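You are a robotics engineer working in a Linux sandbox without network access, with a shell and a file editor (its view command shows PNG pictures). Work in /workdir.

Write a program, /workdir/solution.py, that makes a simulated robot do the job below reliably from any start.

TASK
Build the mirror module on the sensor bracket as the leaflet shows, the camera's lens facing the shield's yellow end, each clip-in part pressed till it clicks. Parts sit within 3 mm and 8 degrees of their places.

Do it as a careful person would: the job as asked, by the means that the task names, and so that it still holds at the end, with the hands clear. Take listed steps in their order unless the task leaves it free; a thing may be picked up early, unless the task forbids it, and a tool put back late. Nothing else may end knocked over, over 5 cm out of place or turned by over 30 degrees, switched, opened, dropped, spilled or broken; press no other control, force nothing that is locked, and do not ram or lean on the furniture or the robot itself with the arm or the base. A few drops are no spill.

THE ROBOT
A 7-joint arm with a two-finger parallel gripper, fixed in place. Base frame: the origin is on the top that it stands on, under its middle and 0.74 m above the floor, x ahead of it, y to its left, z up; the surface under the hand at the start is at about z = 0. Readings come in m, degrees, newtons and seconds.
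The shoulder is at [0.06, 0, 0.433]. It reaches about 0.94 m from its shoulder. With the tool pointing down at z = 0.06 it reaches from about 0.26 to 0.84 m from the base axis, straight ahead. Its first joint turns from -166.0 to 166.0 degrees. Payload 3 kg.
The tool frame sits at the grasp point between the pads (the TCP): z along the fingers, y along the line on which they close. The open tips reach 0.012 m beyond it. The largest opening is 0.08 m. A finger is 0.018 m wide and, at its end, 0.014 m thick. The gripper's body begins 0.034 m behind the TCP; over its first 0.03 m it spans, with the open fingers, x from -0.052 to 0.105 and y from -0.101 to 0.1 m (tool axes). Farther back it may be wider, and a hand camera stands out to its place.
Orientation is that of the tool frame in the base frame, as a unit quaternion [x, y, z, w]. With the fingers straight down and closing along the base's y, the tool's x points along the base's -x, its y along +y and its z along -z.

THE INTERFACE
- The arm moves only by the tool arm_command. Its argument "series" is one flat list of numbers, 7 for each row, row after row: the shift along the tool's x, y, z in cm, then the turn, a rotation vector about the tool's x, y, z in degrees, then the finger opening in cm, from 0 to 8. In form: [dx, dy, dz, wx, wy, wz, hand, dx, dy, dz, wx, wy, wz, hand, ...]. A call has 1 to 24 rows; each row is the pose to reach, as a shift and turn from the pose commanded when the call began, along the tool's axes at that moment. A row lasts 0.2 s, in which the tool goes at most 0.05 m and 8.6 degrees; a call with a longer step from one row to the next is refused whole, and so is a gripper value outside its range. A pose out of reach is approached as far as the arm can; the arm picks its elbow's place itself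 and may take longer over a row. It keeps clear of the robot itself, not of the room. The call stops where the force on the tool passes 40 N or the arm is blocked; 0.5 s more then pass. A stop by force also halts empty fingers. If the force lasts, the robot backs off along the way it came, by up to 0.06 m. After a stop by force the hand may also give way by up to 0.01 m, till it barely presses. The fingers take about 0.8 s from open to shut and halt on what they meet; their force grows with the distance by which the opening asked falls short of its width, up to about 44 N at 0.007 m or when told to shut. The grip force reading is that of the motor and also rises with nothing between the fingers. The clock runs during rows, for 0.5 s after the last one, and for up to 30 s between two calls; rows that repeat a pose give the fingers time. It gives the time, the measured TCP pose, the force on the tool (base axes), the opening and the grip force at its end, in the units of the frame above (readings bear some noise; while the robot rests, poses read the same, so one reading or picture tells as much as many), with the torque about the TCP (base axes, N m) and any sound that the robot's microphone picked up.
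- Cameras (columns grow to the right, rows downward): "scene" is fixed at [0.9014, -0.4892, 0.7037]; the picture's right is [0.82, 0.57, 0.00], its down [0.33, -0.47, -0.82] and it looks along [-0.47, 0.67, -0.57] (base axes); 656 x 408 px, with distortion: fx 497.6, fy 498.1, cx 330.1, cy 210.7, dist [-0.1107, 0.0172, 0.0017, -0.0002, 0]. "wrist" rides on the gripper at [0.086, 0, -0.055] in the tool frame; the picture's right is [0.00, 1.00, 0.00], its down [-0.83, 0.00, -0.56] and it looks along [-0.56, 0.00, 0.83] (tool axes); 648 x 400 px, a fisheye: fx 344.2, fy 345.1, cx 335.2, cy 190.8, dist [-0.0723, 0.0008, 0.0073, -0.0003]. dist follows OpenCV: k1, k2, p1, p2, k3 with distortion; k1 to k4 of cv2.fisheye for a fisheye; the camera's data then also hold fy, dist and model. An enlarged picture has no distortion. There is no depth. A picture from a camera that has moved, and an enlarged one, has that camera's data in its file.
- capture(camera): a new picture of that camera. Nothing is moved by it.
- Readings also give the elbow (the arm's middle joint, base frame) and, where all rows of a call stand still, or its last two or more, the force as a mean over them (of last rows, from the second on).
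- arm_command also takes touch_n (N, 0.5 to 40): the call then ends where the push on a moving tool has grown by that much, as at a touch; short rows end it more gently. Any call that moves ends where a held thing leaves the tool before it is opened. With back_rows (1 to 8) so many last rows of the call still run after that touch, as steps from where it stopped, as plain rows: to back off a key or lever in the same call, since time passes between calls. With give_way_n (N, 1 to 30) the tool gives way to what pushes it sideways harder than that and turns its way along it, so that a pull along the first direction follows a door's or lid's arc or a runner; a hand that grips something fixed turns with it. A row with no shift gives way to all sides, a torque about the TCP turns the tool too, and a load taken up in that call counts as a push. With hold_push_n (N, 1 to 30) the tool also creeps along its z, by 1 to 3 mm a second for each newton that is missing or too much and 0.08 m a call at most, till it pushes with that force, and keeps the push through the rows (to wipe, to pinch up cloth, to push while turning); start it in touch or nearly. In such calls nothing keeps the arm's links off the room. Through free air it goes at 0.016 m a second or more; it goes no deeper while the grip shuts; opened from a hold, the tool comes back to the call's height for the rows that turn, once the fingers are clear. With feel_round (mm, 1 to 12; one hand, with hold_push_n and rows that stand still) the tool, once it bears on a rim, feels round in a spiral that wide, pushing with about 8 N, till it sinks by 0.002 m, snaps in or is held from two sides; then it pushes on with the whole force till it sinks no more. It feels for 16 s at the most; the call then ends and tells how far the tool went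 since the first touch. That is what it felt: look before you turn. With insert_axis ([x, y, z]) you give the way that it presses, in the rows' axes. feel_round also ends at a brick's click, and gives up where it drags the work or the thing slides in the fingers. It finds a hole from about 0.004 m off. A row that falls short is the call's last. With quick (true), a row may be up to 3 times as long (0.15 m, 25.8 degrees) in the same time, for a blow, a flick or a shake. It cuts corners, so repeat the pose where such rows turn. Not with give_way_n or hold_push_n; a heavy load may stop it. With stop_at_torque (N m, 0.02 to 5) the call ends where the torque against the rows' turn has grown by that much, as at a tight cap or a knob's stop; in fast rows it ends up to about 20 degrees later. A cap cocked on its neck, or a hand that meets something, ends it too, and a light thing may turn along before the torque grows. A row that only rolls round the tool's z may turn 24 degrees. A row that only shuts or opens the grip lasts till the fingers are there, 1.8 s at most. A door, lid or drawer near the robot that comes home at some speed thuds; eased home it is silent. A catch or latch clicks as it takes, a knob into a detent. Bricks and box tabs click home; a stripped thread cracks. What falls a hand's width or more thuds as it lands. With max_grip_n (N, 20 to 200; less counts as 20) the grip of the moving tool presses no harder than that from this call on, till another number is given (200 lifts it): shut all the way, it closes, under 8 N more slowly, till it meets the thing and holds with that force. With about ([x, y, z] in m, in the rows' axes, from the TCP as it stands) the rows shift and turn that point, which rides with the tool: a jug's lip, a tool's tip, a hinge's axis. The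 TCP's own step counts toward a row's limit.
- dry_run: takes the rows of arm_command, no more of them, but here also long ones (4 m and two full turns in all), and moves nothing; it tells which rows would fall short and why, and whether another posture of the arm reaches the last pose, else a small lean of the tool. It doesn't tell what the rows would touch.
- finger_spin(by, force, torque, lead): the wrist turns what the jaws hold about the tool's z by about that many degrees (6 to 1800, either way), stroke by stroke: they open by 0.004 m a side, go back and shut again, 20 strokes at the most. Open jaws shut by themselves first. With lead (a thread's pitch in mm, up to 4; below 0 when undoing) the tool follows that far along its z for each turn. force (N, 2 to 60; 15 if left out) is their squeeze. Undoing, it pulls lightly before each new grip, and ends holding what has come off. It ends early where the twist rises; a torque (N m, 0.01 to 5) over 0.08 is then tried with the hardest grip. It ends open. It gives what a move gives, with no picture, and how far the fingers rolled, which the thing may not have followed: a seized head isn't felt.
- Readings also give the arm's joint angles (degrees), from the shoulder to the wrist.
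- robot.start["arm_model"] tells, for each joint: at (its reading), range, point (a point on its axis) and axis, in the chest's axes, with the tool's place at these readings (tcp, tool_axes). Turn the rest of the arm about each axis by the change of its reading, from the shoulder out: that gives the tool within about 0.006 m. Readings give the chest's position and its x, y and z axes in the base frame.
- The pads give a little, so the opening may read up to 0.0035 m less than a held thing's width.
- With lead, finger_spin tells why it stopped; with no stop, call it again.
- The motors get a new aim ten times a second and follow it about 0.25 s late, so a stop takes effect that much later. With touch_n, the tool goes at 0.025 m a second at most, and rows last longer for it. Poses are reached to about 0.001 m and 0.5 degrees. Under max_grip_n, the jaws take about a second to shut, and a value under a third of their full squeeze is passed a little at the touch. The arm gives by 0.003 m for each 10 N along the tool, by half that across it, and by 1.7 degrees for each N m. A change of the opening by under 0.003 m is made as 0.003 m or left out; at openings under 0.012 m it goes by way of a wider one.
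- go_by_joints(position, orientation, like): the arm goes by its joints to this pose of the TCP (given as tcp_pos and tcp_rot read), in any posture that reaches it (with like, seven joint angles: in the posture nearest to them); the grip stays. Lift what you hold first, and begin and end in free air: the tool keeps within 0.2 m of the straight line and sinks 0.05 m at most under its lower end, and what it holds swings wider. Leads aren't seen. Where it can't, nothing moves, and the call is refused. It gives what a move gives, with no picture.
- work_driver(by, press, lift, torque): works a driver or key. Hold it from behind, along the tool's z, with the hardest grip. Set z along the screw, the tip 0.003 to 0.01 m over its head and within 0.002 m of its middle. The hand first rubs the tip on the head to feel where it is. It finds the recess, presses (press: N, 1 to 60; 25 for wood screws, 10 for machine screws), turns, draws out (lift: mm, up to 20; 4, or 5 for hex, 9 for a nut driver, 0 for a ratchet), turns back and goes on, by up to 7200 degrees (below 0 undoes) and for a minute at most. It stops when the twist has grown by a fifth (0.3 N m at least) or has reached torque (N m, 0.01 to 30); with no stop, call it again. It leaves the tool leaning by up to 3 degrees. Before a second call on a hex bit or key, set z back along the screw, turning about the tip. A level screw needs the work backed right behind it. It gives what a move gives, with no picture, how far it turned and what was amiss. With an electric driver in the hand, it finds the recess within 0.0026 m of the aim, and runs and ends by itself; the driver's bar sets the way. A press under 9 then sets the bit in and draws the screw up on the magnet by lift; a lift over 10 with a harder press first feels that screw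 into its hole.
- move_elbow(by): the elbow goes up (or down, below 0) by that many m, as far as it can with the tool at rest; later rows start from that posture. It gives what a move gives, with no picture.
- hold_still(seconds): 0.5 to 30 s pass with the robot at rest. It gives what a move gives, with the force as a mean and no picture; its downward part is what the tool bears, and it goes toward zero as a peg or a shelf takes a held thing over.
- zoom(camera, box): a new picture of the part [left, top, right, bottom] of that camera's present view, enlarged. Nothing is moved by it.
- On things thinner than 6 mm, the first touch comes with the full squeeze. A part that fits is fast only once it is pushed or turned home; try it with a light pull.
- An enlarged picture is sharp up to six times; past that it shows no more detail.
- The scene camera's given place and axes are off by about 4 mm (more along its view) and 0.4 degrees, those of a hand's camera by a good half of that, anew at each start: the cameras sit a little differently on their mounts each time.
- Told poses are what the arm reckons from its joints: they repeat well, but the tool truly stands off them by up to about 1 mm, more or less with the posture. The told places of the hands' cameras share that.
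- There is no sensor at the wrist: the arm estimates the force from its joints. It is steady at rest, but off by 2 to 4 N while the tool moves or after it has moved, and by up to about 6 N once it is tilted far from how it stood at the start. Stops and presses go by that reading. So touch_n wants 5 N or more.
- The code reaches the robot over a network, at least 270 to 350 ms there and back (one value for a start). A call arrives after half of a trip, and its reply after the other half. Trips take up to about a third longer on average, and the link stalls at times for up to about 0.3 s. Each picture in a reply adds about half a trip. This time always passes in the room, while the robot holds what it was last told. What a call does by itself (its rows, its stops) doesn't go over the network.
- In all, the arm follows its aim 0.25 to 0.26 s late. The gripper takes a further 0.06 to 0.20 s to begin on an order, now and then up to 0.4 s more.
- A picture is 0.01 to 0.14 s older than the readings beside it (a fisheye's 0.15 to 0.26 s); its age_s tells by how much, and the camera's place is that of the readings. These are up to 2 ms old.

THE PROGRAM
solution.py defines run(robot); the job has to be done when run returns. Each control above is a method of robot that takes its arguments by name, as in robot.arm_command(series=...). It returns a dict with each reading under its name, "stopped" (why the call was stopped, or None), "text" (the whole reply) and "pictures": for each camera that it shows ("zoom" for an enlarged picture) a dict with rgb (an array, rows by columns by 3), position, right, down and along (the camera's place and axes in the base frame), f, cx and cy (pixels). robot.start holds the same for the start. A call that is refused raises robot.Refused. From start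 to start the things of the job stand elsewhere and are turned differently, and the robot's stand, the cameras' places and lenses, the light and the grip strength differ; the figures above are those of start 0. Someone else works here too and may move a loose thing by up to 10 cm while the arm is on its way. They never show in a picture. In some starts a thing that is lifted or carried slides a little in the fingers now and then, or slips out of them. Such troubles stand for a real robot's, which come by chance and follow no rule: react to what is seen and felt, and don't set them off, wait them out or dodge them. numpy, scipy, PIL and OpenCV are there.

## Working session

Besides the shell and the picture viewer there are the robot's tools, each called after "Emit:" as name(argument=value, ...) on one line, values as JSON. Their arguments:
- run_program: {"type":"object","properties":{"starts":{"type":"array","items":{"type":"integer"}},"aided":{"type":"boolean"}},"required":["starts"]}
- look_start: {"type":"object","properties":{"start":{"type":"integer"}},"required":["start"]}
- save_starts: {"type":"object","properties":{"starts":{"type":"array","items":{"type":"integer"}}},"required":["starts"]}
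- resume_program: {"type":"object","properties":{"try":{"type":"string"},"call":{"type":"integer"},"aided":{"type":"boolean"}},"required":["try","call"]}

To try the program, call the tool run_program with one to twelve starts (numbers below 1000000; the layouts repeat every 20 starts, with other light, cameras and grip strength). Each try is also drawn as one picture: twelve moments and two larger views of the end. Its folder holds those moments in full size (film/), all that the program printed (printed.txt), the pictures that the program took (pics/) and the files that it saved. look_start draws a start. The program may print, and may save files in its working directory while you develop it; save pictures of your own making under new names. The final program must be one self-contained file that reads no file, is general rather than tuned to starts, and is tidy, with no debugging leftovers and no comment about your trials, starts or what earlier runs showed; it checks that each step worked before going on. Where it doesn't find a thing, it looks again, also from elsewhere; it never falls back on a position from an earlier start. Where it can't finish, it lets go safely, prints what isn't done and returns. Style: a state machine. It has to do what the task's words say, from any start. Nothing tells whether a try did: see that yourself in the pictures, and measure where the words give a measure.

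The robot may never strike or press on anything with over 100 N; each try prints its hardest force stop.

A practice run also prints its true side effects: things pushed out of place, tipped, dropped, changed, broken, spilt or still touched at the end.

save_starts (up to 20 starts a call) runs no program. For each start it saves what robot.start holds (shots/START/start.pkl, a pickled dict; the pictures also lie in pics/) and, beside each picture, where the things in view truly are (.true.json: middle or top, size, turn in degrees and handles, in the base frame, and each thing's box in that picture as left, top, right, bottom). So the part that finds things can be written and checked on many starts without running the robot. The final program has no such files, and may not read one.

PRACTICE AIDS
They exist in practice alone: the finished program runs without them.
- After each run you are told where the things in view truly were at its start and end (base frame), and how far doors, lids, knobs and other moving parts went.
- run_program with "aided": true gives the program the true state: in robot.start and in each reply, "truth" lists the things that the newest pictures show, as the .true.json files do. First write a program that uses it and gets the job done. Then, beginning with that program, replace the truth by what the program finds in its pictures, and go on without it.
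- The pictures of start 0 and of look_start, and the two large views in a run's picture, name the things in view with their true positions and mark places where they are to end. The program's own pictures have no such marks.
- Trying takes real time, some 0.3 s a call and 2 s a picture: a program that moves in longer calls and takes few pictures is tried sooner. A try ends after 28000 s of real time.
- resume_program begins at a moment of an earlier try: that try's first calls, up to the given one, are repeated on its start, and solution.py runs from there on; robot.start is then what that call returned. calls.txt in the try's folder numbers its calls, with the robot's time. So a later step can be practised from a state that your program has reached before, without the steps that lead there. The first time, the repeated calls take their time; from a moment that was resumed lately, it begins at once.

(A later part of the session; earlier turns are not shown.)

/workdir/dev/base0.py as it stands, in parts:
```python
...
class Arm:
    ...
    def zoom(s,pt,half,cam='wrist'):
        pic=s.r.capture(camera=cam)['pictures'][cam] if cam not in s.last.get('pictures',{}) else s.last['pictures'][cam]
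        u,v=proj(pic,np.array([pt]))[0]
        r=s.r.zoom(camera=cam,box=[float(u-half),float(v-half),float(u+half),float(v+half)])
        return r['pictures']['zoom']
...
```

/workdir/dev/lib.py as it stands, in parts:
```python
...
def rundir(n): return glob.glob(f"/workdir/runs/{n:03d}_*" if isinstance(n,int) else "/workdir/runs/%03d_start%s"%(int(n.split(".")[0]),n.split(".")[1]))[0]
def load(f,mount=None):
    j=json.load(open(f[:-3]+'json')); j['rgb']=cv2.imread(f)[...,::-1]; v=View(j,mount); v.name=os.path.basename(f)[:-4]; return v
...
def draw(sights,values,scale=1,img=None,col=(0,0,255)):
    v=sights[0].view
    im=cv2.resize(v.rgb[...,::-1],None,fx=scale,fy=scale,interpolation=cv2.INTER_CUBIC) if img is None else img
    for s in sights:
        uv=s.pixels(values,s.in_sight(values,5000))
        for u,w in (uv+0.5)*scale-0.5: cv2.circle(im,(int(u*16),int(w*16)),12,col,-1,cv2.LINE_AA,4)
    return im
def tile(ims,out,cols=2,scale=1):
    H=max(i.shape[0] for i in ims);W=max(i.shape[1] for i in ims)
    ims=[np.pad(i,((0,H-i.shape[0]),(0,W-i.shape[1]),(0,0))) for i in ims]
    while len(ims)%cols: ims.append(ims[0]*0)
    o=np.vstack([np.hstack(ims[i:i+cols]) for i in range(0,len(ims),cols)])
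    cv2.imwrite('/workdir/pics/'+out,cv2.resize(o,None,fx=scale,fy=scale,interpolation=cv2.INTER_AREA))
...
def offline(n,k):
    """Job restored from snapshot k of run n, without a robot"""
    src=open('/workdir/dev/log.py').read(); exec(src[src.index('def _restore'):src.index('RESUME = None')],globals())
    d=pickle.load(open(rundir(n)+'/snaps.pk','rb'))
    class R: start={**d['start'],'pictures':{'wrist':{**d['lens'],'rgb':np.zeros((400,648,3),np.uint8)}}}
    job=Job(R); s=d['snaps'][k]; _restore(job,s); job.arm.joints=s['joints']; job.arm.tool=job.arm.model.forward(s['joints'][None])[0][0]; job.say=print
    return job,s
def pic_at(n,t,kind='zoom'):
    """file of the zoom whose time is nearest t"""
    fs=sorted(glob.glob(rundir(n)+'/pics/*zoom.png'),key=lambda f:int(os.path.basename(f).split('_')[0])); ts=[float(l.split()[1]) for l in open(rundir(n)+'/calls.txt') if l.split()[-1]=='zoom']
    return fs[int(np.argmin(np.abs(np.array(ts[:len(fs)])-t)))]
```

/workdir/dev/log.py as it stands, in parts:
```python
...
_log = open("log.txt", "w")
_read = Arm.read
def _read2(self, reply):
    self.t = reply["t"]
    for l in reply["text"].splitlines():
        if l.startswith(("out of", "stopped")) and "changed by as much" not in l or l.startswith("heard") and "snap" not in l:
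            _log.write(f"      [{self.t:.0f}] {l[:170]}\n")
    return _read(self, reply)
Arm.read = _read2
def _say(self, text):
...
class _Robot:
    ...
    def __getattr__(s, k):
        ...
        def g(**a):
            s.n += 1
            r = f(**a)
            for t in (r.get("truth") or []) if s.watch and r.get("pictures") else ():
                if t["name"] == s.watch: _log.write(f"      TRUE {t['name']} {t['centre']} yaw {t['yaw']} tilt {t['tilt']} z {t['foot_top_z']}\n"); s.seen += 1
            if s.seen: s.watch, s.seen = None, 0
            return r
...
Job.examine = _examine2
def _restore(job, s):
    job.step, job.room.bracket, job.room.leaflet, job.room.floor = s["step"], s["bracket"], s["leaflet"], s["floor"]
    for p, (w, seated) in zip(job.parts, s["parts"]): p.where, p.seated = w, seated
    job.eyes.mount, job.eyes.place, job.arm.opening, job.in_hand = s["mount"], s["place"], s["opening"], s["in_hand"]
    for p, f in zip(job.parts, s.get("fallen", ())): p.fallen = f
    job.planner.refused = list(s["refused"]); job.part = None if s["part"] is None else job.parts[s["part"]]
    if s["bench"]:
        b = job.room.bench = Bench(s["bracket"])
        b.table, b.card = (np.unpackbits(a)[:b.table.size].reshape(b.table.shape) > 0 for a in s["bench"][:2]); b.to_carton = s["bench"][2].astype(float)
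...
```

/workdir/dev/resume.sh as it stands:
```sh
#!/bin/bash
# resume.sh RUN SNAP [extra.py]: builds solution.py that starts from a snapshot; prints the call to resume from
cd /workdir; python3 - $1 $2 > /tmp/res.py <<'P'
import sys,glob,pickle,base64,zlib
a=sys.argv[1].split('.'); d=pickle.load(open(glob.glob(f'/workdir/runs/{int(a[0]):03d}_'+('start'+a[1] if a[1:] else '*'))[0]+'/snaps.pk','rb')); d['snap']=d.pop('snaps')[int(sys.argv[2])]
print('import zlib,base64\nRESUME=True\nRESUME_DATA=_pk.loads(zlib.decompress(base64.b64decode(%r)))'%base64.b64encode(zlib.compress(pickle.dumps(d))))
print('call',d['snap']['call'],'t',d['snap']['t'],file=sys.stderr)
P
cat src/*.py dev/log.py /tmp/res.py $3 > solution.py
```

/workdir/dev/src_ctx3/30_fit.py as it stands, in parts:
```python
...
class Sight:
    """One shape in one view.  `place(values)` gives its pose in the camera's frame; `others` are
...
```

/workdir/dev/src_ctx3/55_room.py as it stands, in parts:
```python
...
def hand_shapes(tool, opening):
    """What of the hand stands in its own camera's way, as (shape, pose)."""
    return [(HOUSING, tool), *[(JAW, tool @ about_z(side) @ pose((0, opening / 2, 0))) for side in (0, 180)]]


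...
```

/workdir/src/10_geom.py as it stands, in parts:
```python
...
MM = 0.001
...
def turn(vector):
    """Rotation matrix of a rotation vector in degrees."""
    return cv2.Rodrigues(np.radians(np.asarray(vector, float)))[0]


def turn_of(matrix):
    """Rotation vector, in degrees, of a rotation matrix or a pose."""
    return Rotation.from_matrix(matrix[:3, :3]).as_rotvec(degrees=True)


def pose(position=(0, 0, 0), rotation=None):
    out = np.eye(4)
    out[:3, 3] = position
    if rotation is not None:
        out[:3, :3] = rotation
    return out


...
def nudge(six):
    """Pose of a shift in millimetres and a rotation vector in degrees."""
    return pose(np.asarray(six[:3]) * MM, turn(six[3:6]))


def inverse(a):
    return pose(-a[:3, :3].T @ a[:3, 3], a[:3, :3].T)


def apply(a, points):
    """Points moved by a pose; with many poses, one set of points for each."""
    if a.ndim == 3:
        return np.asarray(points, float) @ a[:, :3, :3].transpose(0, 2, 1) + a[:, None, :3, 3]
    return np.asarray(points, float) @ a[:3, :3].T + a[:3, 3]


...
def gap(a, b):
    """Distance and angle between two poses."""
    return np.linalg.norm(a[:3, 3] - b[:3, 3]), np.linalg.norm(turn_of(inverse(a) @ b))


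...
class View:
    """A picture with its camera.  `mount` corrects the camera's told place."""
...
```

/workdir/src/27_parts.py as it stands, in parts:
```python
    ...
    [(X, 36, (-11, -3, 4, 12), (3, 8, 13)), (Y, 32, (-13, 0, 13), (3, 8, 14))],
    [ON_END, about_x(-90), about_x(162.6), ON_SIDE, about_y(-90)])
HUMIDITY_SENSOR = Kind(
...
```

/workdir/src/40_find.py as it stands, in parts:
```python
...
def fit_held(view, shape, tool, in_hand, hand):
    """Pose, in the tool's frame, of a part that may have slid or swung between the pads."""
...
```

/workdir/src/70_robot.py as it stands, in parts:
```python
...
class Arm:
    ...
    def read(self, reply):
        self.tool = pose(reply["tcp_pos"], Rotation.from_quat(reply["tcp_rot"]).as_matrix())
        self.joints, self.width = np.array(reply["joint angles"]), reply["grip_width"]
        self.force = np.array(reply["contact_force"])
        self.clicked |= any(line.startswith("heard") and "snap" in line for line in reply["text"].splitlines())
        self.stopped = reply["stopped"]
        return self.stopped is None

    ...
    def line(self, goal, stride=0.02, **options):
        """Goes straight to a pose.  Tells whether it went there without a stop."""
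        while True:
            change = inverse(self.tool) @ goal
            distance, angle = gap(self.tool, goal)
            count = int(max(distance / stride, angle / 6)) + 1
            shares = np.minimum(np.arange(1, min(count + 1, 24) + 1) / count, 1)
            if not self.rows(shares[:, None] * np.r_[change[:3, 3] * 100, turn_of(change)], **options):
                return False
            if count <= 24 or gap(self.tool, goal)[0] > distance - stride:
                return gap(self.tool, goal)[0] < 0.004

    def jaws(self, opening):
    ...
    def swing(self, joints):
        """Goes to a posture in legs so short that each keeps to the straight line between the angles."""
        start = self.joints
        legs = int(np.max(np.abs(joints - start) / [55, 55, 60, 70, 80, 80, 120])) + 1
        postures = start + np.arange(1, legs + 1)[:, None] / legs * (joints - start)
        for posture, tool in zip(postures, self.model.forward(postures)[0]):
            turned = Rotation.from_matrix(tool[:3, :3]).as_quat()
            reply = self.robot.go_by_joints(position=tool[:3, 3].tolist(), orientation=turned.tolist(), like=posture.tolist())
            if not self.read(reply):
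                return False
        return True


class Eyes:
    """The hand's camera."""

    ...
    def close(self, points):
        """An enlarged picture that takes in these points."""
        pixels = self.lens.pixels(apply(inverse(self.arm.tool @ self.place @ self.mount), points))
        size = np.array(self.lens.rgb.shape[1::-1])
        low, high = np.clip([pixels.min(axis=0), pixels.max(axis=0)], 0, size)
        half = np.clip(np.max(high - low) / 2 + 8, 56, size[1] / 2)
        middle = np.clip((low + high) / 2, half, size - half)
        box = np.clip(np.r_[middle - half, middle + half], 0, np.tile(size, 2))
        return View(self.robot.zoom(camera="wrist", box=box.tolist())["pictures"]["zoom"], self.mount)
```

```bash
cd /workdir; sed -n '/LOST/,$p' runs/018_start1/log.txt | cut -c1-190 | head -70
```

```text
 479   LOST at [ 0.45 -0.32  0.09] the held thing left the tool; the commanded pose is now the measured one
 484 survey: 4895 open, worth 0.99, missing ['mirror stem']
 487    leads [(0.3, array([ 0.51, -0.12]), 0.14), (np.float64(0.01), array([ 0.44, -0.33]), np.float64(0.033))]
 487   -- examine snap 27 call 250
      TRUE mirror stem [0.444, -0.327, 0.012] yaw 72.0 tilt 93 z [-0.002, 0.026]
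 502   examine mirror stem [ 0.44 -0.33  0.  ] r 0.03 views 3 share 0.65 [ 0.44 -0.33  0.01] tilt 93
 502 -- snap 28 call 258
 502 == mirror stem: cost 5.8 w 18 lean 33 > 60 seat False tilt 93 > 0
 517   look [0.72, 0.19, 0.29, 0.18] 0.72
 517     moved [ 0.29  0.09 -0.02] 0.0
 524   grasp off [ 0.74 -0.78 -0.21] width 17.3
 537   in hand 0.97 [-0.82 -0.09 -0.17] [ 0.1   1.52 -0.4 ] snap 29
 541   set down [ 1.03 -1.11  0.39] [ 0.5 -0.2  3.2]
 544 -- snap 30 call 275
 544 == mirror stem: cost 0.0 w 18 lean 0 > 0 seat True tilt 0 > 0
 548   look [0.67, 0.2, 0.67, 0.19] 0.67
 548     moved [-1.95 -3.66  0.06] 6.2
 548 -- snap 31 call 278
 548 == mirror stem: cost 0.0 w 18 lean 0 > 0 seat True tilt 0 > 0
 551   look [0.62, 0.24, 0.62, 0.23] 0.62
 551     moved [ 0.34  0.37 -0.38] 0.0
 559   grasp off [-0.26 -0.35 -0.22] width 17.4
 567   in hand 0.68 [ 1.   -0.66 -0.17] [-0.16  0.5   0.02] snap 32
 567   seat 0.69 [-0.4  -0.34  0.25] [ 0.1  -0.14 -0.09]
 572   over [ 0.6   0.27 12.31] [-0.38  0.1  -0.32]
 574   touch [0.6  0.27 7.21] [-0.4  1.2  0.6]
 578   press 12 [0.5  0.07 0.81] [0.2 1.8 1.6] False stopped in row 11: the force on the tool
 580   press 20 [0.6  0.07 1.01] [-0.3  2.3  0.2] False stopped in row 9: the force on the tool 
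 583   press 27 [ 0.1   0.47 -0.39] [-0.5  1.6  1.1] True stopped in row 12: the force on the tool
 587   seat 0.70 [-0.29 -0.19  0.36] [ 0.16 -0.09  0.02]
 587   check 0.62 [ 0.15  0.23 -0.21] [ 0.07 -0.01  0.01]
 587 -- snap 33 call 298
 587 == mirror head: cost 0.3 w 56 lean 0 > 0 seat True tilt 0 > 0
 593   look [0.73, 0.04, 0.73, 0.04] 0.73
 593     moved [-0.3   0.16  0.25] 0.0
 601   grasp off [ 0.17 -0.17 -0.25] width 55.8
 612   in hand 0.61 [ 0.92  0.14 -0.16] [ 0.03 -0.08 -0.13] snap 34
 612   seat 0.91 [0.24 0.23 0.09] [ 0.03 -0.    0.06]
 617   over [ 0.42 -0.67  9.78] [ 0.21 -0.15 -0.01]
 618   touch [ 0.12 -0.17  8.78] [ 0.6  1.8 -1.6]
 621   press 12 [ 0.42 -0.07  7.08] [-0.5  1.3  1.3] False stopped in row 9: the force on the tool 
 625   press 20 [ 0.62 -0.37  0.28] [0.2 2.3 2.4] True stopped in row 15: the force on the tool
 628   seat 0.92 [0.37 0.16 0.03] [ 0.11  0.06 -0.01]
 628   check 0.74 [ 0.05 -0.    0.99] [ 0.02 -2.18  0.36]
```

```bash
cd /workdir; sed -i 's/about_x(162.6)/about_x(165.4)/' src/27_parts.py; sed -i 's/about_x(162.6/about_x(165.4/' dev/t22.py;  sed -n '/== mirror head/,$p' runs/018_start11/log.txt | cut -c1-190 | head -70; for s in 7 9; do sed -n '/== mirror head/,$p' runs/018_start$s/log.txt | cut -c1-190; done; grep -B12 -A6 "TRUE sensor lens" runs/018_start7/log.txt | cut -c1-190
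```

```text
 601 == mirror head: cost 4.9 w 56 lean 24 > 24 seat True tilt 0 > 0
 608   look [0.56, 0.05, 0.59, 0.04] 0.56
 608     moved [1.2  1.84 0.44] 0.1
 616   grasp off [-1.34 -0.36 -0.18] width 55.9
 625   in hand 0.62 [ 3.23  0.63 -0.32] [-0.36  0.07 -0.1 ] snap 35
 625   seat 0.79 [ 0.5  -0.23 -0.06] [-0.01  0.01 -0.09]
 631   over [0.4  0.58 9.9 ] [-0.05  0.27  0.37]
 632   touch [ 0.3  -0.22  7.2 ] [ 1.4 -0.4  1.4]
 635   press 12 [ 1.1  -0.52  3.7 ] [ 1.9 -2.7  1.9] False stopped in row 9: the force on the tool 
 640   press 20 [ 3.3  -0.42 -4.9 ] [ 2.1 -1.3  0.5] False stopped in row 19: the force on the tool
      [643] heard: pop
 643   press 27 [ 4.8  -0.12 -4.4 ] [ 2.9 -2.   4.2] False stopped in row 11: the force on the tool
 648   press 30 [  7.3    0.38 -13.7 ] [ 0.8 -0.7  2.2] True stopped in row 21: the force on the tool
 651   seat 0.97 [ 0.53 -0.19  0.25] [ 0.08  0.07 -0.03]
 651   check 0.09 [-0.09 -0.17  0.21] [-0.72 -1.05  0.55]
 651   -- examine snap 36 call 342
      TRUE mirror head [0.448, 0.203, 0.093] yaw 180.0 tilt 34 z [0.023, 0.163]
 665   examine mirror head [0.44 0.2  0.09] r 0.02 views 3 share 0.65 [0.45 0.2  0.09] tilt 34
 665 -- snap 37 call 349
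 665 == mirror head: cost 0.9 w 56 lean 22 > 12 seat True tilt 34 > 0
 672   look [0.57] 0.57
 672     moved [0.12 0.18 0.59] 0.1
 679   grasp off [ 0.11 -0.44 -0.46] width 55.9
 690   in hand 0.77 [0.8  0.67 0.24] [ 0.42 -0.09  0.03] snap 38
 690   seat 0.90 [ 0.04 -0.07  0.12] [ 0.03  0.04 -0.  ]
 696   over [ 0.41 -0.06 10.36] [0.03 0.22 0.01]
 697   touch [ 0.11 -0.76  8.76] [ 1.8  0.5 -1.3]
 700   press 12 [ 0.61 -0.36  7.26] [5.  2.1 1.1] False stopped in row 9: the force on the tool 
 703   press 20 [-0.09 -1.26  3.76] [ 2.7  0.2 -1.5] True stopped in row 12: the force on the tool
 706   seat 0.94 [ 0.75 -0.17 -0.06] [0.08 0.1  0.01]
 706   check 0.82 [ 0.1  -0.27  1.85] [-0.13 -0.76  0.06]
 455 == mirror head: cost 0.3 w 56 lean 0 > 0 seat True tilt 0 > 0
 462   look [0.76, 0.03, 0.76, 0.04] 0.76
 462     moved [1.11 0.87 0.44] 0.0
 470   grasp off [ 0.2  -0.8  -0.16] width 56.0
 479   in hand 0.62 [0.4  1.19 0.17] [-0.02 -0.28 -0.14] snap 24
 479   seat 0.98 [0.08 0.   0.19] [ 0.04  0.06 -0.05]
 484   over [-0.61 -0.47  9.76] [-0.06  0.22  0.14]
 486   touch [ 0.19 -0.57  7.96] [ 0.1 -2.1  1.6]
 488   press 12 [ 0.39 -0.47  7.16] [ 0.2 -2.   2.8] False stopped in row 7: the force on the tool 
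 492   press 20 [ 0.29 -0.27  0.46] [ 0.5 -0.7  3.5] True stopped in row 15: the force on the tool
 495   seat 0.96 [0.39 0.08 0.16] [ 0.05  0.06 -0.  ]
 495   check 0.78 [ 0.17 -0.03  0.36] [-0.04  0.05 -0.12]
 472 == mirror head: cost 0.9 w 56 lean 12 > 12 seat True tilt 0 > 0
 479   look [0.78, 0.01, 0.78, 0.0] 0.78
 479     moved [-0.58 -1.03 -0.26] 0.0
 487   grasp off [-0.08  0.17  0.09] width 55.9
 499   in hand 0.73 [ 1.12 -0.39 -0.43] [ 0.09 -0.02  0.04] snap 26
 499   seat 0.93 [-0.06  0.42  0.47] [ 0.05  0.02 -0.02]
 504   over [ 0.5  -0.14 10.29] [ 0.37  0.05 -0.11]
 506   touch [-0.1  -0.14  7.89] [-0.7 -1.8 -0.8]
 508   press 12 [ 0.   -0.24  6.49] [-1.3 -1.7  1.8] False stopped in row 8: the force on the tool 
 512   press 20 [ 1.   -0.34 -0.61] [0.  0.8 1.4] True stopped in row 15: the force on the tool
 515   seat 0.92 [-0.17  0.55 -0.12] [ 0.12  0.11 -0.05]
 515   check 0.77 [ 0.06 -0.13  1.18] [-0.   -3.64  0.07]
 178 -- snap 6 call 95
 178 == sensor lens: cost 1.0 w 32 lean 0 > 0 seat True tilt 0 > 0
 182   look [0.83] 0.83
 182     moved [0.66 0.99 0.1 ] 0.0
 190   grasp off [-0.25 -0.2   0.3 ] width 29.7
 196   in hand 0.85 [ 0.32  0.85 -0.73] [-0.87 -0.25  0.04] snap 7
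 198   replan (np.float64(0.5504699092471895), np.True_)
 207   in hand 0.43 [ 6.85 -0.34 -5.74] [-0.16  6.61  0.  ] snap 8
 209   replan None
 215   in hand 0.85 [-7.34 -1.35  4.99] [-0.12 -6.53 -0.35] snap 9
 219   set down [-0.2   0.54 -1.78] [-0.3 -1.3  1.5]
 222   -- examine snap 10 call 118
      TRUE sensor lens [0.546, 0.059, 0.006] yaw -64.0 tilt 0 z [0.0, 0.012]
 237   examine sensor lens [0.54 0.06 0.01] r 0.03 views 3 share 0.85 [0.55 0.06 0.01] tilt 0
 237 -- snap 11 call 126
 237 == sensor lens: cost 1.0 w 32 lean 0 > 0 seat True tilt 0 > 0
 245   look [0.84] 0.84
 245     moved [ 0.33 -0.61  0.26] 0.0
 252   grasp off [ 0.38  0.21 -0.34] width 29.7
```

View /workdir/runs/018_start11/film.png

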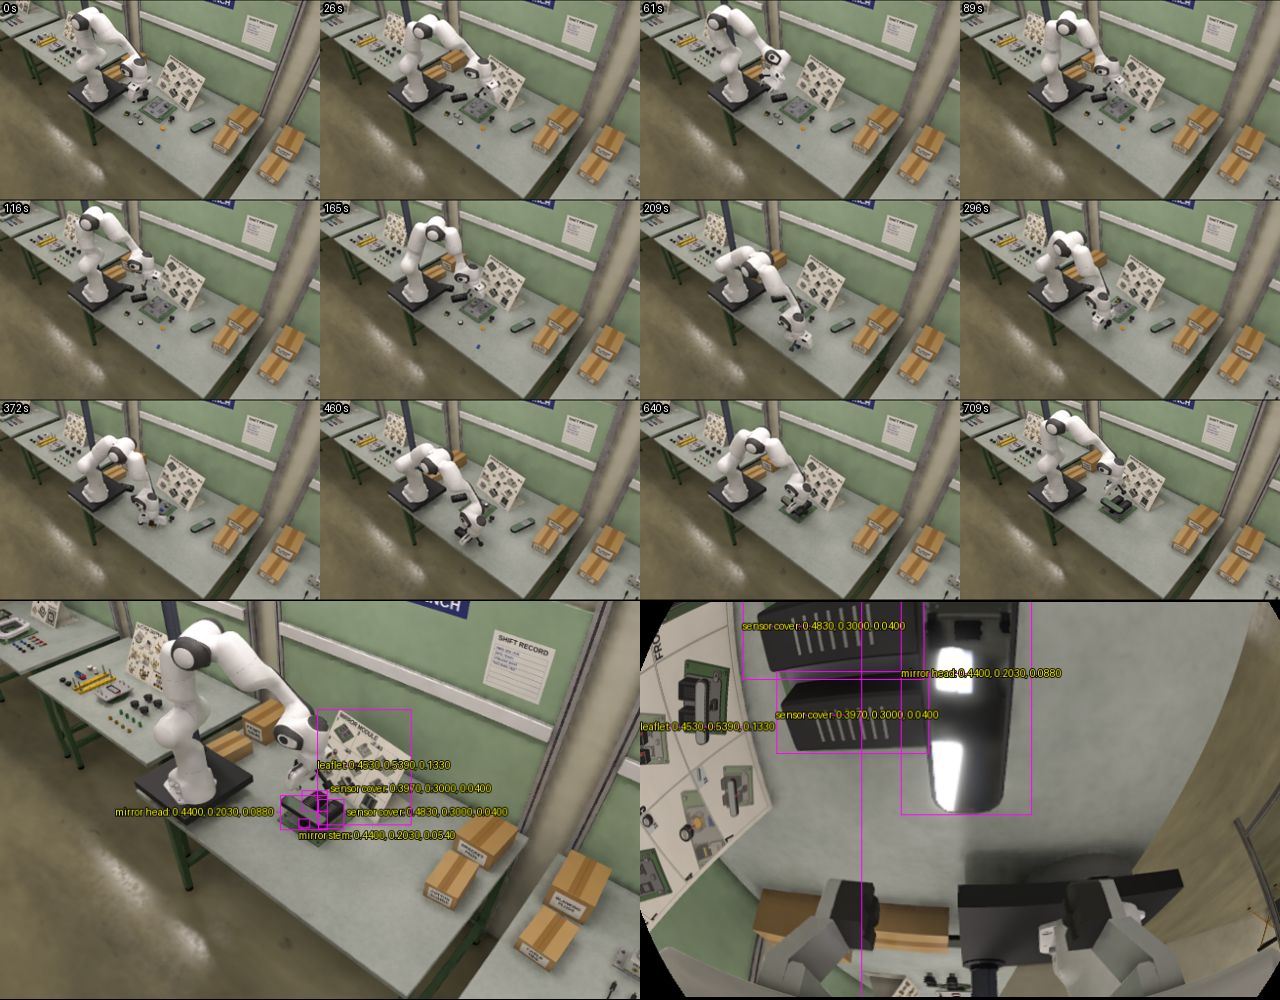

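```bash
cd /workdir; cat > dev/held.py <<'P'
# held.py OUT RUN.START:SNAP ... : in-hand picture with the fit before (blue) and after (red)
exec(open('/workdir/dev/lib.py').read())
ims=[]
for a in sys.argv[2:]:
    n,k=a.split(':'); job,s=offline(n,int(k)); kind=job.part.kind
    v=load(pic_at(n,s['t']-0.2),s['mount']); hand=hand_shapes(s['tool'],s['width'])
    ih,share=fit_held(v,kind.shape,s['tool'],s['in_hand'],hand); im=None
    for T,col in ((s['in_hand'],(255,100,0)),(ih,(0,0,255))):
        im=draw([Sight(v,kind.shape,lambda _:inverse(v.camera)@s['tool']@T,hand)],None,1,im,col)
    print(a,v.name,kind.name,round(share,2),(apply(ih,kind.shape.middle)-apply(s['in_hand'],kind.shape.middle))*1000,turn_of(ih@inverse(s['in_hand'])))
    ims.append(im)
tile(ims,sys.argv[1],min(len(ims),3 if len(ims)>4 else 2))
P
python3 dev/held.py h1.png 18.7:24 18.1:34 18.7:8 18.7:9
```

```text
18.7:24 297_zoom mirror head 0.62 [0.384 1.231 0.092] [-0.023 -0.283 -0.143]
18.1:34 357_zoom mirror head 0.61 [ 0.915  0.176 -0.185] [ 0.031 -0.083 -0.131]
18.7:8 138_zoom sensor lens 0.43 [ 7.711 -0.323 -5.826] [-0.164  6.607  0.001]
18.7:9 142_zoom sensor lens 0.85 [-7.579 -1.396  5.886] [-0.123 -6.526 -0.351]
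```

View /workdir/pics/h1.png

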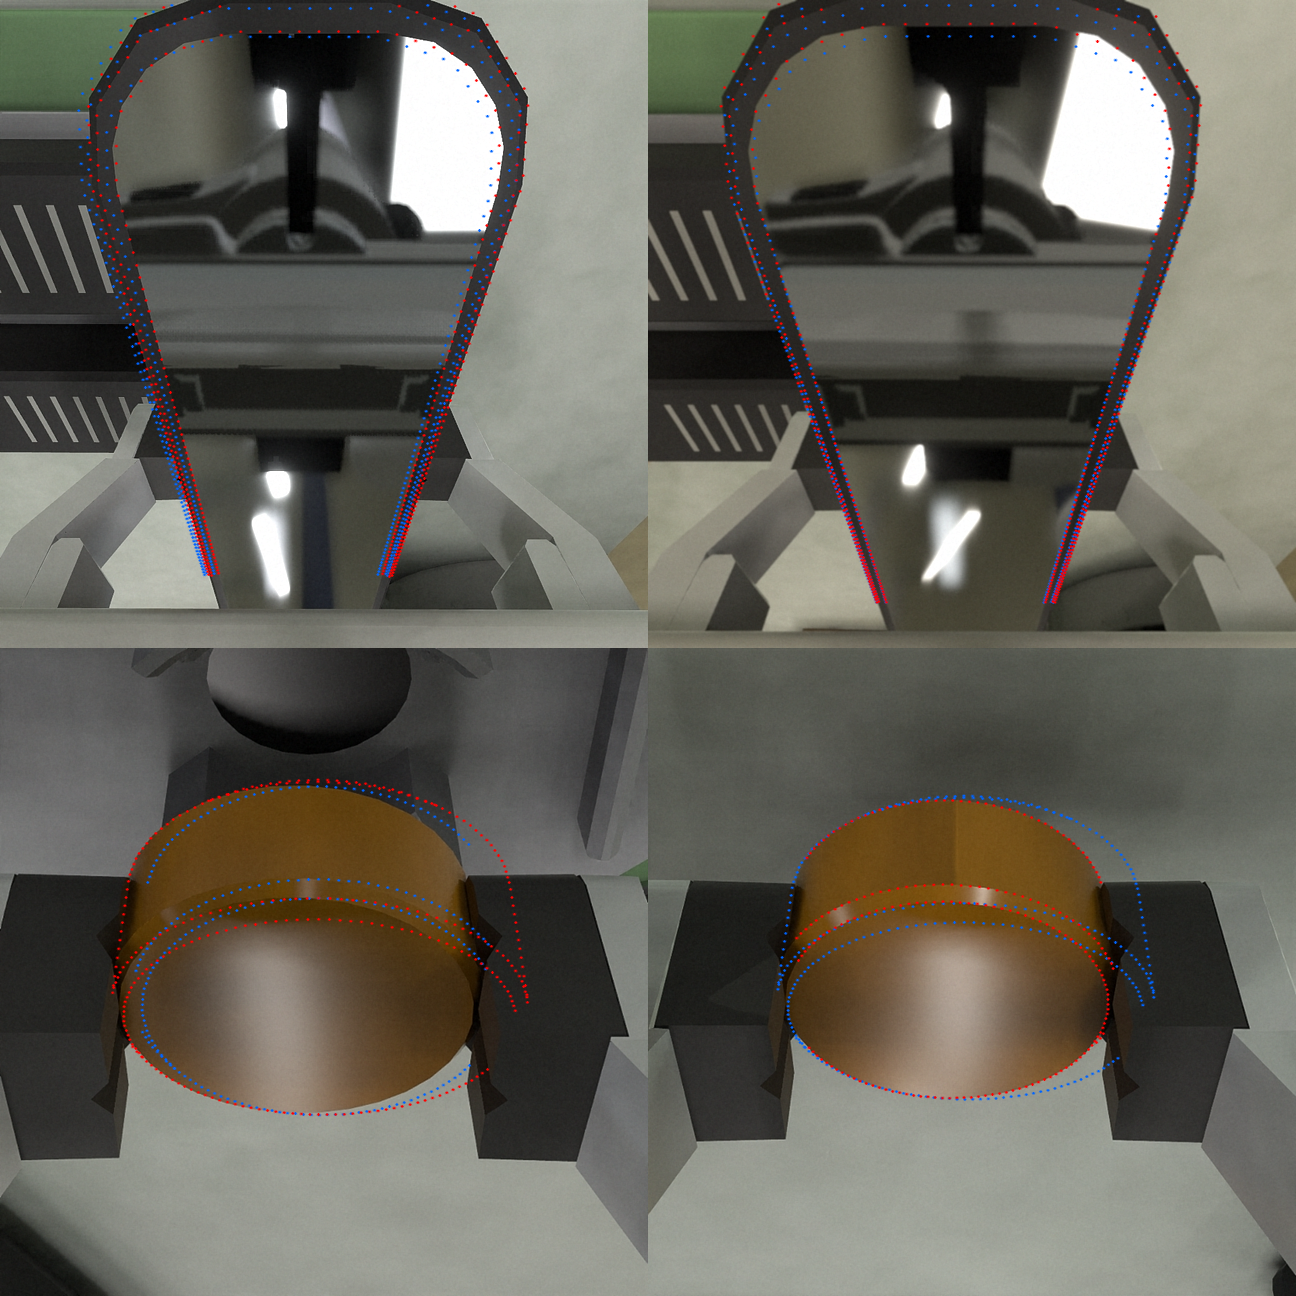

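```bash
cd /workdir; cat > dev/t24.py <<'P'
exec(open('/workdir/dev/lib.py').read())
for n in sys.argv[1:]:
    d=pickle.load(open(rundir(n)+'/snaps.pk','rb'))
    for k,s in enumerate(d['snaps']):
        if s['tag']!='held': continue
        f=pic_at(n,s['t']-0.2); v=load(f); j=json.load(open(f[:-3]+'json'))
        t=inverse(s['tool'])@v.told
        print(n,k,v.name,(t[:3,3]-s['place'][:3,3])*1000,j.get('age_s'),round(s['width']*1000,1))
P
python3 dev/t24.py 18.7 18.1; grep -n "" runs/018_start7/calls.txt | sed -n 100,112p
```

```text
18.7 1 055_zoom [-1.129  1.015 -0.188] 0.258 35.3
18.7 3 082_zoom [1.2   0.435 0.019] 0.262 35.3
18.7 5 107_zoom [ 0.274  1.726 -0.219] 0.232 17.1
18.7 7 132_zoom [ 0.126  1.729 -0.258] 0.258 29.7
18.7 8 138_zoom [-0.172 -0.167 -0.086] 0.251 29.7
18.7 9 142_zoom [ 0.172  0.073 -0.271] 0.255 29.7
18.7 12 167_zoom [ 0.401  1.545 -0.005] 0.234 29.4
18.7 14 189_zoom [-0.743  1.046  0.247] 0.258 38.5
18.7 16 212_zoom [0.952 0.464 0.145] 0.234 55.6
18.7 18 235_zoom [ 0.761  0.588 -0.154] 0.235 55.6
18.7 20 258_zoom [-0.138 -0.037  0.465] 0.243 17.1
18.7 22 273_zoom [ 0.97   0.548 -0.149] 0.23 17.5
18.7 24 297_zoom [ 0.182  1.943 -0.143] 0.238 56.0
18.1 1 060_zoom [1.166 0.206 0.312] 0.23 35.4
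18.1 3 085_zoom [1.081 0.024 0.023] 0.219 35.0
18.1 5 107_zoom [ 1.378  1.214 -0.2  ] 0.243 17.1
18.1 6 113_zoom [-0.105  0.288  0.298] 0.219 17.1
18.1 8 130_zoom [ 1.38   0.951 -0.1  ] 0.227 17.1
18.1 9 136_zoom [-0.55   1.227 -0.143] 0.225 17.1
18.1 11 152_zoom [ 0.899  1.357 -0.074] 0.218 17.1
18.1 12 158_zoom [-0.22   0.859  0.24 ] 0.222 17.1
18.1 14 174_zoom [1.311 0.937 0.025] 0.235 17.1
18.1 16 196_zoom [-0.136  0.305  0.143] 0.242 30.1
18.1 18 217_zoom [-0.235  0.443  0.25 ] 0.235 38.7
18.1 21 243_zoom [0.561 0.11  0.308] 0.242 55.7
18.1 23 266_zoom [ 0.703  0.536 -0.093] 0.224 55.5
18.1 29 315_zoom [-0.328  0.976 -0.648] 0.221 17.3
18.1 32 332_zoom [0.97  0.236 0.109] 0.216 17.4
18.1 34 357_zoom [1.2   1.064 0.109] 0.239 55.8
100:100 188.1 s arm_command
101:101 189.6 s arm_command
102:102 191.4 s arm_command
103:103 193.6 s go_by_joints
104:104 196.1 s arm_command
105:105 196.4 s zoom
106:106 198.2 s arm_command
107:107 201.5 s go_by_joints
108:108 204.6 s go_by_joints
109:109 207.1 s arm_command
110:110 207.4 s zoom
111:111 209.2 s arm_command
112:112 212.1 s go_by_joints
```

```bash
cd /workdir; cat > dev/t25.py <<'P'
exec(open('/workdir/dev/lib.py').read())
for n in sys.argv[1:]:
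    calls=[l.split() for l in open(rundir(n)+'/calls.txt')]
    z=[i for i,c in enumerate(calls) if c[-1]=='zoom']
    fs=sorted(glob.glob(rundir(n)+'/pics/*zoom.png'),key=lambda f:int(os.path.basename(f).split('_')[0]))
    for a,b,fa,fb in zip(z,z[1:],fs,fs[1:]):
        if b==a+1: print(calls[a-1],calls[a][1],calls[b][1],(load(fb).told-load(fa).told)[:3,3]*1000)
P
python3 dev/t25.py 18.7 | head -40; cat runs/018_start7/pics/132_zoom.json | head -50; ls runs/018_start7
```

```text
['15', '29.4', 's', 'capture'] 31.4 36.1 [0. 0. 0.]
['16', '31.4', 's', 'zoom'] 36.1 38.2 [ 0.   0.  -0.1]
['21', '46.9', 's', 'capture'] 47.9 49.9 [0. 0. 0.]
['22', '47.9', 's', 'zoom'] 49.9 51.3 [0. 0. 0.]
['41', '85.7', 's', 'arm_command'] 86.0 86.8 [0.1 0.  0.1]
['62', '124.2', 's', 'arm_command'] 124.5 125.2 [0.  0.1 0. ]
['83', '160.1', 's', 'arm_command'] 160.4 161.1 [0.  0.1 0. ]
['135', '259.8', 's', 'arm_command'] 260.2 260.8 [-0.1 -0.1 -0.2]
['154', '292.4', 's', 'arm_command'] 292.8 293.4 [ 0.1 -0.1  0. ]
['175', '334.4', 's', 'arm_command'] 334.7 335.4 [ 0.   0.  -0.1]
['196', '370.5', 's', 'arm_command'] 370.9 371.5 [0.  0.  0.1]
['231', '439.5', 's', 'arm_command'] 439.8 440.5 [0. 0. 0.]
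['253', '478.7', 's', 'arm_command'] 479.0 479.8 [0.1 0.  0. ]
{"position": [0.5688, 0.3203, 0.1236], "right": [-0.0037, -1.0, -0.0], "down": [-0.8299, 0.003, 0.558], "along": [-0.558, 0.0021, -0.8299], "f": 1139.3, "cx": 289.8, "cy": -76.0, "age_s": 0.258}calls.txt
film
film.png
log.txt
pics
printed.txt
snaps.pk
solution.py
```

```bash
cd /workdir; python3 - <<'P'
p='src/70_robot.py'; s=open(p).read()
s=s.replace('''            shares = np.minimum(np.arange(1, min(count + 1, 24) + 1) / count, 1)
''','''            shares = np.minimum(np.arange(1, min(count + 4, 24) + 1) / count, 1)        # the last rows let it settle
''').replace("if count <= 24 or","if count <= 21 or")
s=s.replace('''            if not self.read(reply):
                return False
        return True
''','''            if not self.read(reply):
                return False
        return True

    def settle(self):
        self.read(self.robot.hold_still(seconds=0.5))
''')
s=s.replace('''        return View(self.robot.zoom(camera="wrist", box=box.tolist())["pictures"]["zoom"], self.mount)
''','''        reply = self.robot.zoom(camera="wrist", box=box.tolist())
        self.arm.read(reply)
        return View(reply["pictures"]["zoom"], self.mount)
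''')
open(p,'w').write(s)
p='src/80_job.py'; s=open(p).read()
s=s.replace('''                        return False
                return True
''','''                        return False
                self.arm.settle()
                return True
''')
open(p,'w').write(s)
p='dev/log.py'; s=open(p).read()
s=s.replace('''    return _read(self, reply)
''','''    before = getattr(self, "tool", None)
    out = _read(self, reply)
    if before is not None and (reply.get("pictures") or _last[0] == "hold_still") and gap(before, self.tool)[0] > 0.00035: _log.write(f"      [{self.t:.0f}] settled {_last[0]} {gap(before, self.tool)[0] * 1000:.1f}\\n")
    return out
_last = [None]
''').replace("            s.n += 1\n","            s.n += 1; _last[0] = k\n")
open(p,'w').write(s)
P
grep -B1 "== mirror stem" runs/018_start7/log.txt;  grep -B1 "== mirror head" runs/018_start7/log.txt; dev/resume.sh 18.7 21
```

```text
 387 -- snap 19 call 207
 387 == mirror stem: cost 5.8 w 18 lean 33 > 60 seat False tilt 93 > 0
--
 420 -- snap 21 call 222
 420 == mirror stem: cost 0.0 w 18 lean 0 > 0 seat True tilt 0 > 0
 455 -- snap 23 call 242
 455 == mirror head: cost 0.3 w 56 lean 0 > 0 seat True tilt 0 > 0call 222 t 420.0
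```

Emit:
resume_program(try="018_start7", call=222, aided=true)

```text
start 7: the program ran to its end; ended at 429 s after 5 calls; force stops 0; side effects: none; picture: runs/019_start7/film.png
truly, at the start (base frame, m): sensor lens middle [0.709, 0.075, 0.006], turned 124.0 degrees; glare shield middle [0.229, 0.304, 0.011], turned 71.0 degrees; lane camera middle [0.425, 0.094, 0.011], turned 145.0 degrees; light sensor middle [0.572, 0.233, 0.008], turned 56.0 degrees; humidity sensor middle [0.463, 0.003, 0.009], turned -1.0 degrees; sensor cover middle [0.273, 0.052, 0.018], turned 10.0 degrees; sensor cover middle [0.066, 0.322, 0.018], turned 31.0 degrees; mirror stem middle [0.642, 0.146, 0.012], turned 81.0 degrees; mirror head middle [0.722, 0.263, 0.013], turned 25.0 degrees; leaflet middle [0.503, 0.563, 0.133], turned -11.0 degrees
truly, at the end (base frame, m): sensor cover middle [0.397, 0.3, 0.04], turned 0.0 degrees; sensor cover middle [0.483, 0.3, 0.04], turned 0.0 degrees; mirror stem middle [0.546, 0.059, 0.031], turned -39.0 degrees; mirror head middle [0.722, 0.263, 0.013], turned 25.0 degrees
Not fitted: mirror stem, mirror head ('t').
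step 7
```

```bash
cd /workdir; cat runs/019_start7/log.txt | tail -20 | cut -c1-150
```

```text
 420 -- snap 0 call 222
 420 == mirror stem: cost 0.0 w 18 lean 0 > 0 seat True tilt 0 > 0
 426 Traceback (most recent call last):
  File "solution.py", line 1752, in run
    state = state()
  File "solution.py", line 2003, in approach
    if not self.look_again(part):
           ~~~~~~~~~~~~~~~^^^^^^
  File "solution.py", line 2015, in look_again
    plan = self.plan_of(self.eyes.close(apply(before, kind.shape.grown(0.02))), but=part)
                        ~~~~~~~~~~~~~~~^^^^^^^^^^^^^^^^^^^^^^^^^^^^^^^^^^^^^^^
  File "solution.py", line 1713, in close
    self.arm.read(reply)
    ~~~~~~~~~~~~~^^^^^^^
  File "solution.py", line 2221, in _read2
    self.t = reply["t"]
             ~~~~~^^^^^
KeyError: 't'
```

```bash
cd /workdir; python3 - <<'P'
p='src/70_robot.py'; s=open(p).read()
s=s.replace('''        reply = self.robot.zoom(camera="wrist", box=box.tolist())
        self.arm.read(reply)
        return View(reply["pictures"]["zoom"], self.mount)
''','''        return View(self.robot.zoom(camera="wrist", box=box.tolist())["pictures"]["zoom"], self.mount)
''')
open(p,'w').write(s)
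p='dev/log.py'; s=open(p).read()
s=s.replace('(reply.get("pictures") or _last[0] == "hold_still")','_last[0] == "hold_still"')
s=s.replace('''def _restore(job, s):''','''_close = Eyes.close
def _close2(self, points):
    v = _close(self, points); d = gap(v.told, self.arm.tool @ self.place)[0]
    if d > 0.00035: _log.write(f"      unsettled {d * 1000:.1f}\\n")
    return v
Eyes.close = _close2
def _restore(job, s):''')
open(p,'w').write(s)
P
dev/resume.sh 18.7 21
```

```text
call 222 t 420.0
```

Emit:
resume_program(try="018_start7", call=222, aided=true)

```text
start 7: the program ran to its end; ended at 514 s after 47 calls; force stops 0; side effects: none; picture: runs/020_start7/film.png
truly, at the start (base frame, m): sensor lens middle [0.709, 0.075, 0.006], turned 124.0 degrees; glare shield middle [0.229, 0.304, 0.011], turned 71.0 degrees; lane camera middle [0.425, 0.094, 0.011], turned 145.0 degrees; light sensor middle [0.572, 0.233, 0.008], turned 56.0 degrees; humidity sensor middle [0.463, 0.003, 0.009], turned -1.0 degrees; sensor cover middle [0.273, 0.052, 0.018], turned 10.0 degrees; sensor cover middle [0.066, 0.322, 0.018], turned 31.0 degrees; mirror stem middle [0.642, 0.146, 0.012], turned 81.0 degrees; mirror head middle [0.722, 0.263, 0.013], turned 25.0 degrees; leaflet middle [0.503, 0.563, 0.133], turned -11.0 degrees
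truly, at the end (base frame, m): sensor cover middle [0.397, 0.3, 0.04], turned 0.0 degrees; sensor cover middle [0.483, 0.3, 0.04], turned 0.0 degrees; mirror stem middle [0.44, 0.203, 0.053], turned 0.0 degrees; mirror head middle [0.44, 0.203, 0.087], turned 180.0 degrees; leaflet middle [0.503, 0.563, 0.133], turned -11.0 degrees
The mirror module is built.
step 9
```

```bash
cd /workdir; cat runs/020_start7/log.txt | tail -50 | cut -c1-150
```

```text
 420 -- snap 0 call 222
 420 == mirror stem: cost 0.0 w 18 lean 0 > 0 seat True tilt 0 > 0
      [426] settled hold_still 0.5
      unsettled 0.8
 426   look [0.66, 0.21, 0.66, 0.21] 0.66
 426     moved [0.78 0.12 0.38] 0.2
 434   grasp off [ 0.31  0.26 -0.32] width 17.5
      [440] settled hold_still 0.4
      unsettled 1.4
 443   in hand 0.74 [0.24 0.14 0.08] [ 0.35  0.4  -0.07] snap 1
      unsettled 1.4
 443   seat 0.76 [-0.26 -0.67  0.51] [ 0.14 -0.03  0.03]
 450   over [-0.07  0.23 11.42] [ 0.11 -0.   -0.02]
 453   touch [-0.27 -0.27  1.12] [-0.1 -1.5  5.6]
 455   press 12 [-0.07 -0.27  1.12] [ 0.1 -1.9  6.2] False stopped in row 6: the force on the tool 
 458   press 20 [-0.07  0.23  0.12] [0.2 0.5 1.1] True stopped in row 9: the force on the tool 
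      unsettled 1.4
 461   seat 0.75 [-0.2  -0.6   0.63] [ 0.16 -0.02  0.03]
 461   check 0.68 [-0.01 -0.    0.07] [0.16 0.01 0.06]
 461 -- snap 2 call 244
 461 == mirror head: cost 0.3 w 56 lean 0 > 0 seat True tilt 0 > 0
      [468] settled hold_still 1.1
 468   look [0.81, 0.05, 0.81, 0.04] 0.81
 468     moved [0.27 0.31 0.56] 0.1
 476   grasp off [-0.04  0.13 -0.64] width 56.0
      unsettled 1.8
 489   in hand 0.60 [-0.01  0.95  0.69] [ 0.03  0.02 -0.02] snap 3
      unsettled 1.8
 489   seat 0.96 [0.11 0.06 0.32] [ 0.05  0.06 -0.03]
 496   over [-0.25 -0.28 10.31] [ 0.1  -0.08  0.12]
 498   touch [ 0.35 -0.08  7.81] [ 0.6 -1.7  2.2]
 500   press 12 [ 0.45 -0.38  5.61] [ 0.2  0.1 -0.3] False stopped in row 8: the force on the tool 
 504   press 20 [ 0.65 -0.28  4.51] [ 1.1 -1.1  1.9] False stopped in row 11: the force on the tool
 507   press 27 [ 0.55 -0.18  0.31] [ 0.1 -1.   3. ] True stopped in row 14: the force on the tool
      unsettled 1.8
 511   seat 0.96 [0.16 0.17 0.07] [ 0.06  0.07 -0.02]
 511   check 0.78 [ 0.12 -0.05  0.43] [-0.05 -0.2  -0.17]
```

```bash
cd /workdir; cat > dev/t24.py <<'P'
exec(open('/workdir/dev/lib.py').read())
from scipy.optimize import least_squares
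for n in sys.argv[1:]:
    d=pickle.load(open(rundir(n)+'/snaps.pk','rb')); D=[]
    for k,s in enumerate(d['snaps']):
        if s['tag']=='held': D.append((s['tool'],load(pic_at(n,s['t']-0.2)).told))
    P0=s['place']
    def res(x):
        o=[]
        for T,C in D:
            M=pose(x[:3]*MM+T[:3,3],turn(x[3:6])@T[:3,:3])@P0@nudge(x[6:]); E=inverse(M)@C; o+=[*E[:3,3]*1000,*turn_of(E)*3]
        return np.r_[o,x*0.03]
    r=least_squares(res,np.zeros(12)); e=r.fun[:-12].reshape(-1,6)
    print(n,len(D),'world',r.x[:6],'place',(P0@nudge(r.x[6:]))[:3,3]*1000,'P0',P0[:3,3]*1000,'rms',e.std(0)/[1,1,1,3,3,3],'B',s['bracket'][:2,3]*1000,'mount',s['mount'][:3,3]*1000)
print(d['start']['tcp_pos'],d['start']['tcp_rot'],d['lens'])
P
python3 dev/t24.py 18.7 18.1 18.9 18.11
```

```text
18.7 13 world [ 0.119 -0.932 -0.251 -0.01  -0.005 -0.086] place [ 85.589  -0.18  -54.573] P0 [ 85.607  -0.771 -54.229] rms [0.222 0.205 0.262 0.031 0.038 0.034] B [440.047 273.287] mount [-1.487  1.305 -1.195]
18.1 16 world [ 0.158 -0.743 -0.533 -0.002  0.042  0.038] place [ 85.622   0.046 -54.935] P0 [ 85.1  -0.8 -54.5] rms [0.169 0.18  0.174 0.046 0.032 0.049] B [ 505.809 -117.482] mount [ 0.467 -0.457  1.549]
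18.9 11 world [ 0.909  0.435 -0.155  0.035 -0.087 -0.043] place [ 85.612  -0.041 -54.553] P0 [ 85.008   0.4   -54.13 ] rms [0.16  0.228 0.149 0.033 0.034 0.025] B [440.263 276.022] mount [ 1.67  -2.302 -1.927]
18.11 18 world [ 0.532 -0.207  0.058  0.039  0.034  0.019] place [ 85.633   0.011 -54.458] P0 [ 85.   -0.3 -54.5] rms [0.129 0.132 0.15  0.044 0.043 0.044] B [440.154 274.686] mount [ 0.017 -0.523 -0.977]
[0.4807, 0.0646, 0.2912] [0.0, 1.0, 0.0, 0.0] {'position': array([0.396, 0.064, 0.346]), 'right': array([-0.   ,  1.   ,  0.001]), 'down': array([ 0.828, -0.001,  0.561]), 'along': array([ 0.561,  0.001, -0.828]), 'f': 344.2, 'cx': 335.2, 'cy': 190.8, 'fy': 345.1, 'dist': array([-0.072,  0.001,  0.007, -0.   ]), 'model': 'fisheye', 'age_s': 0.187}
```

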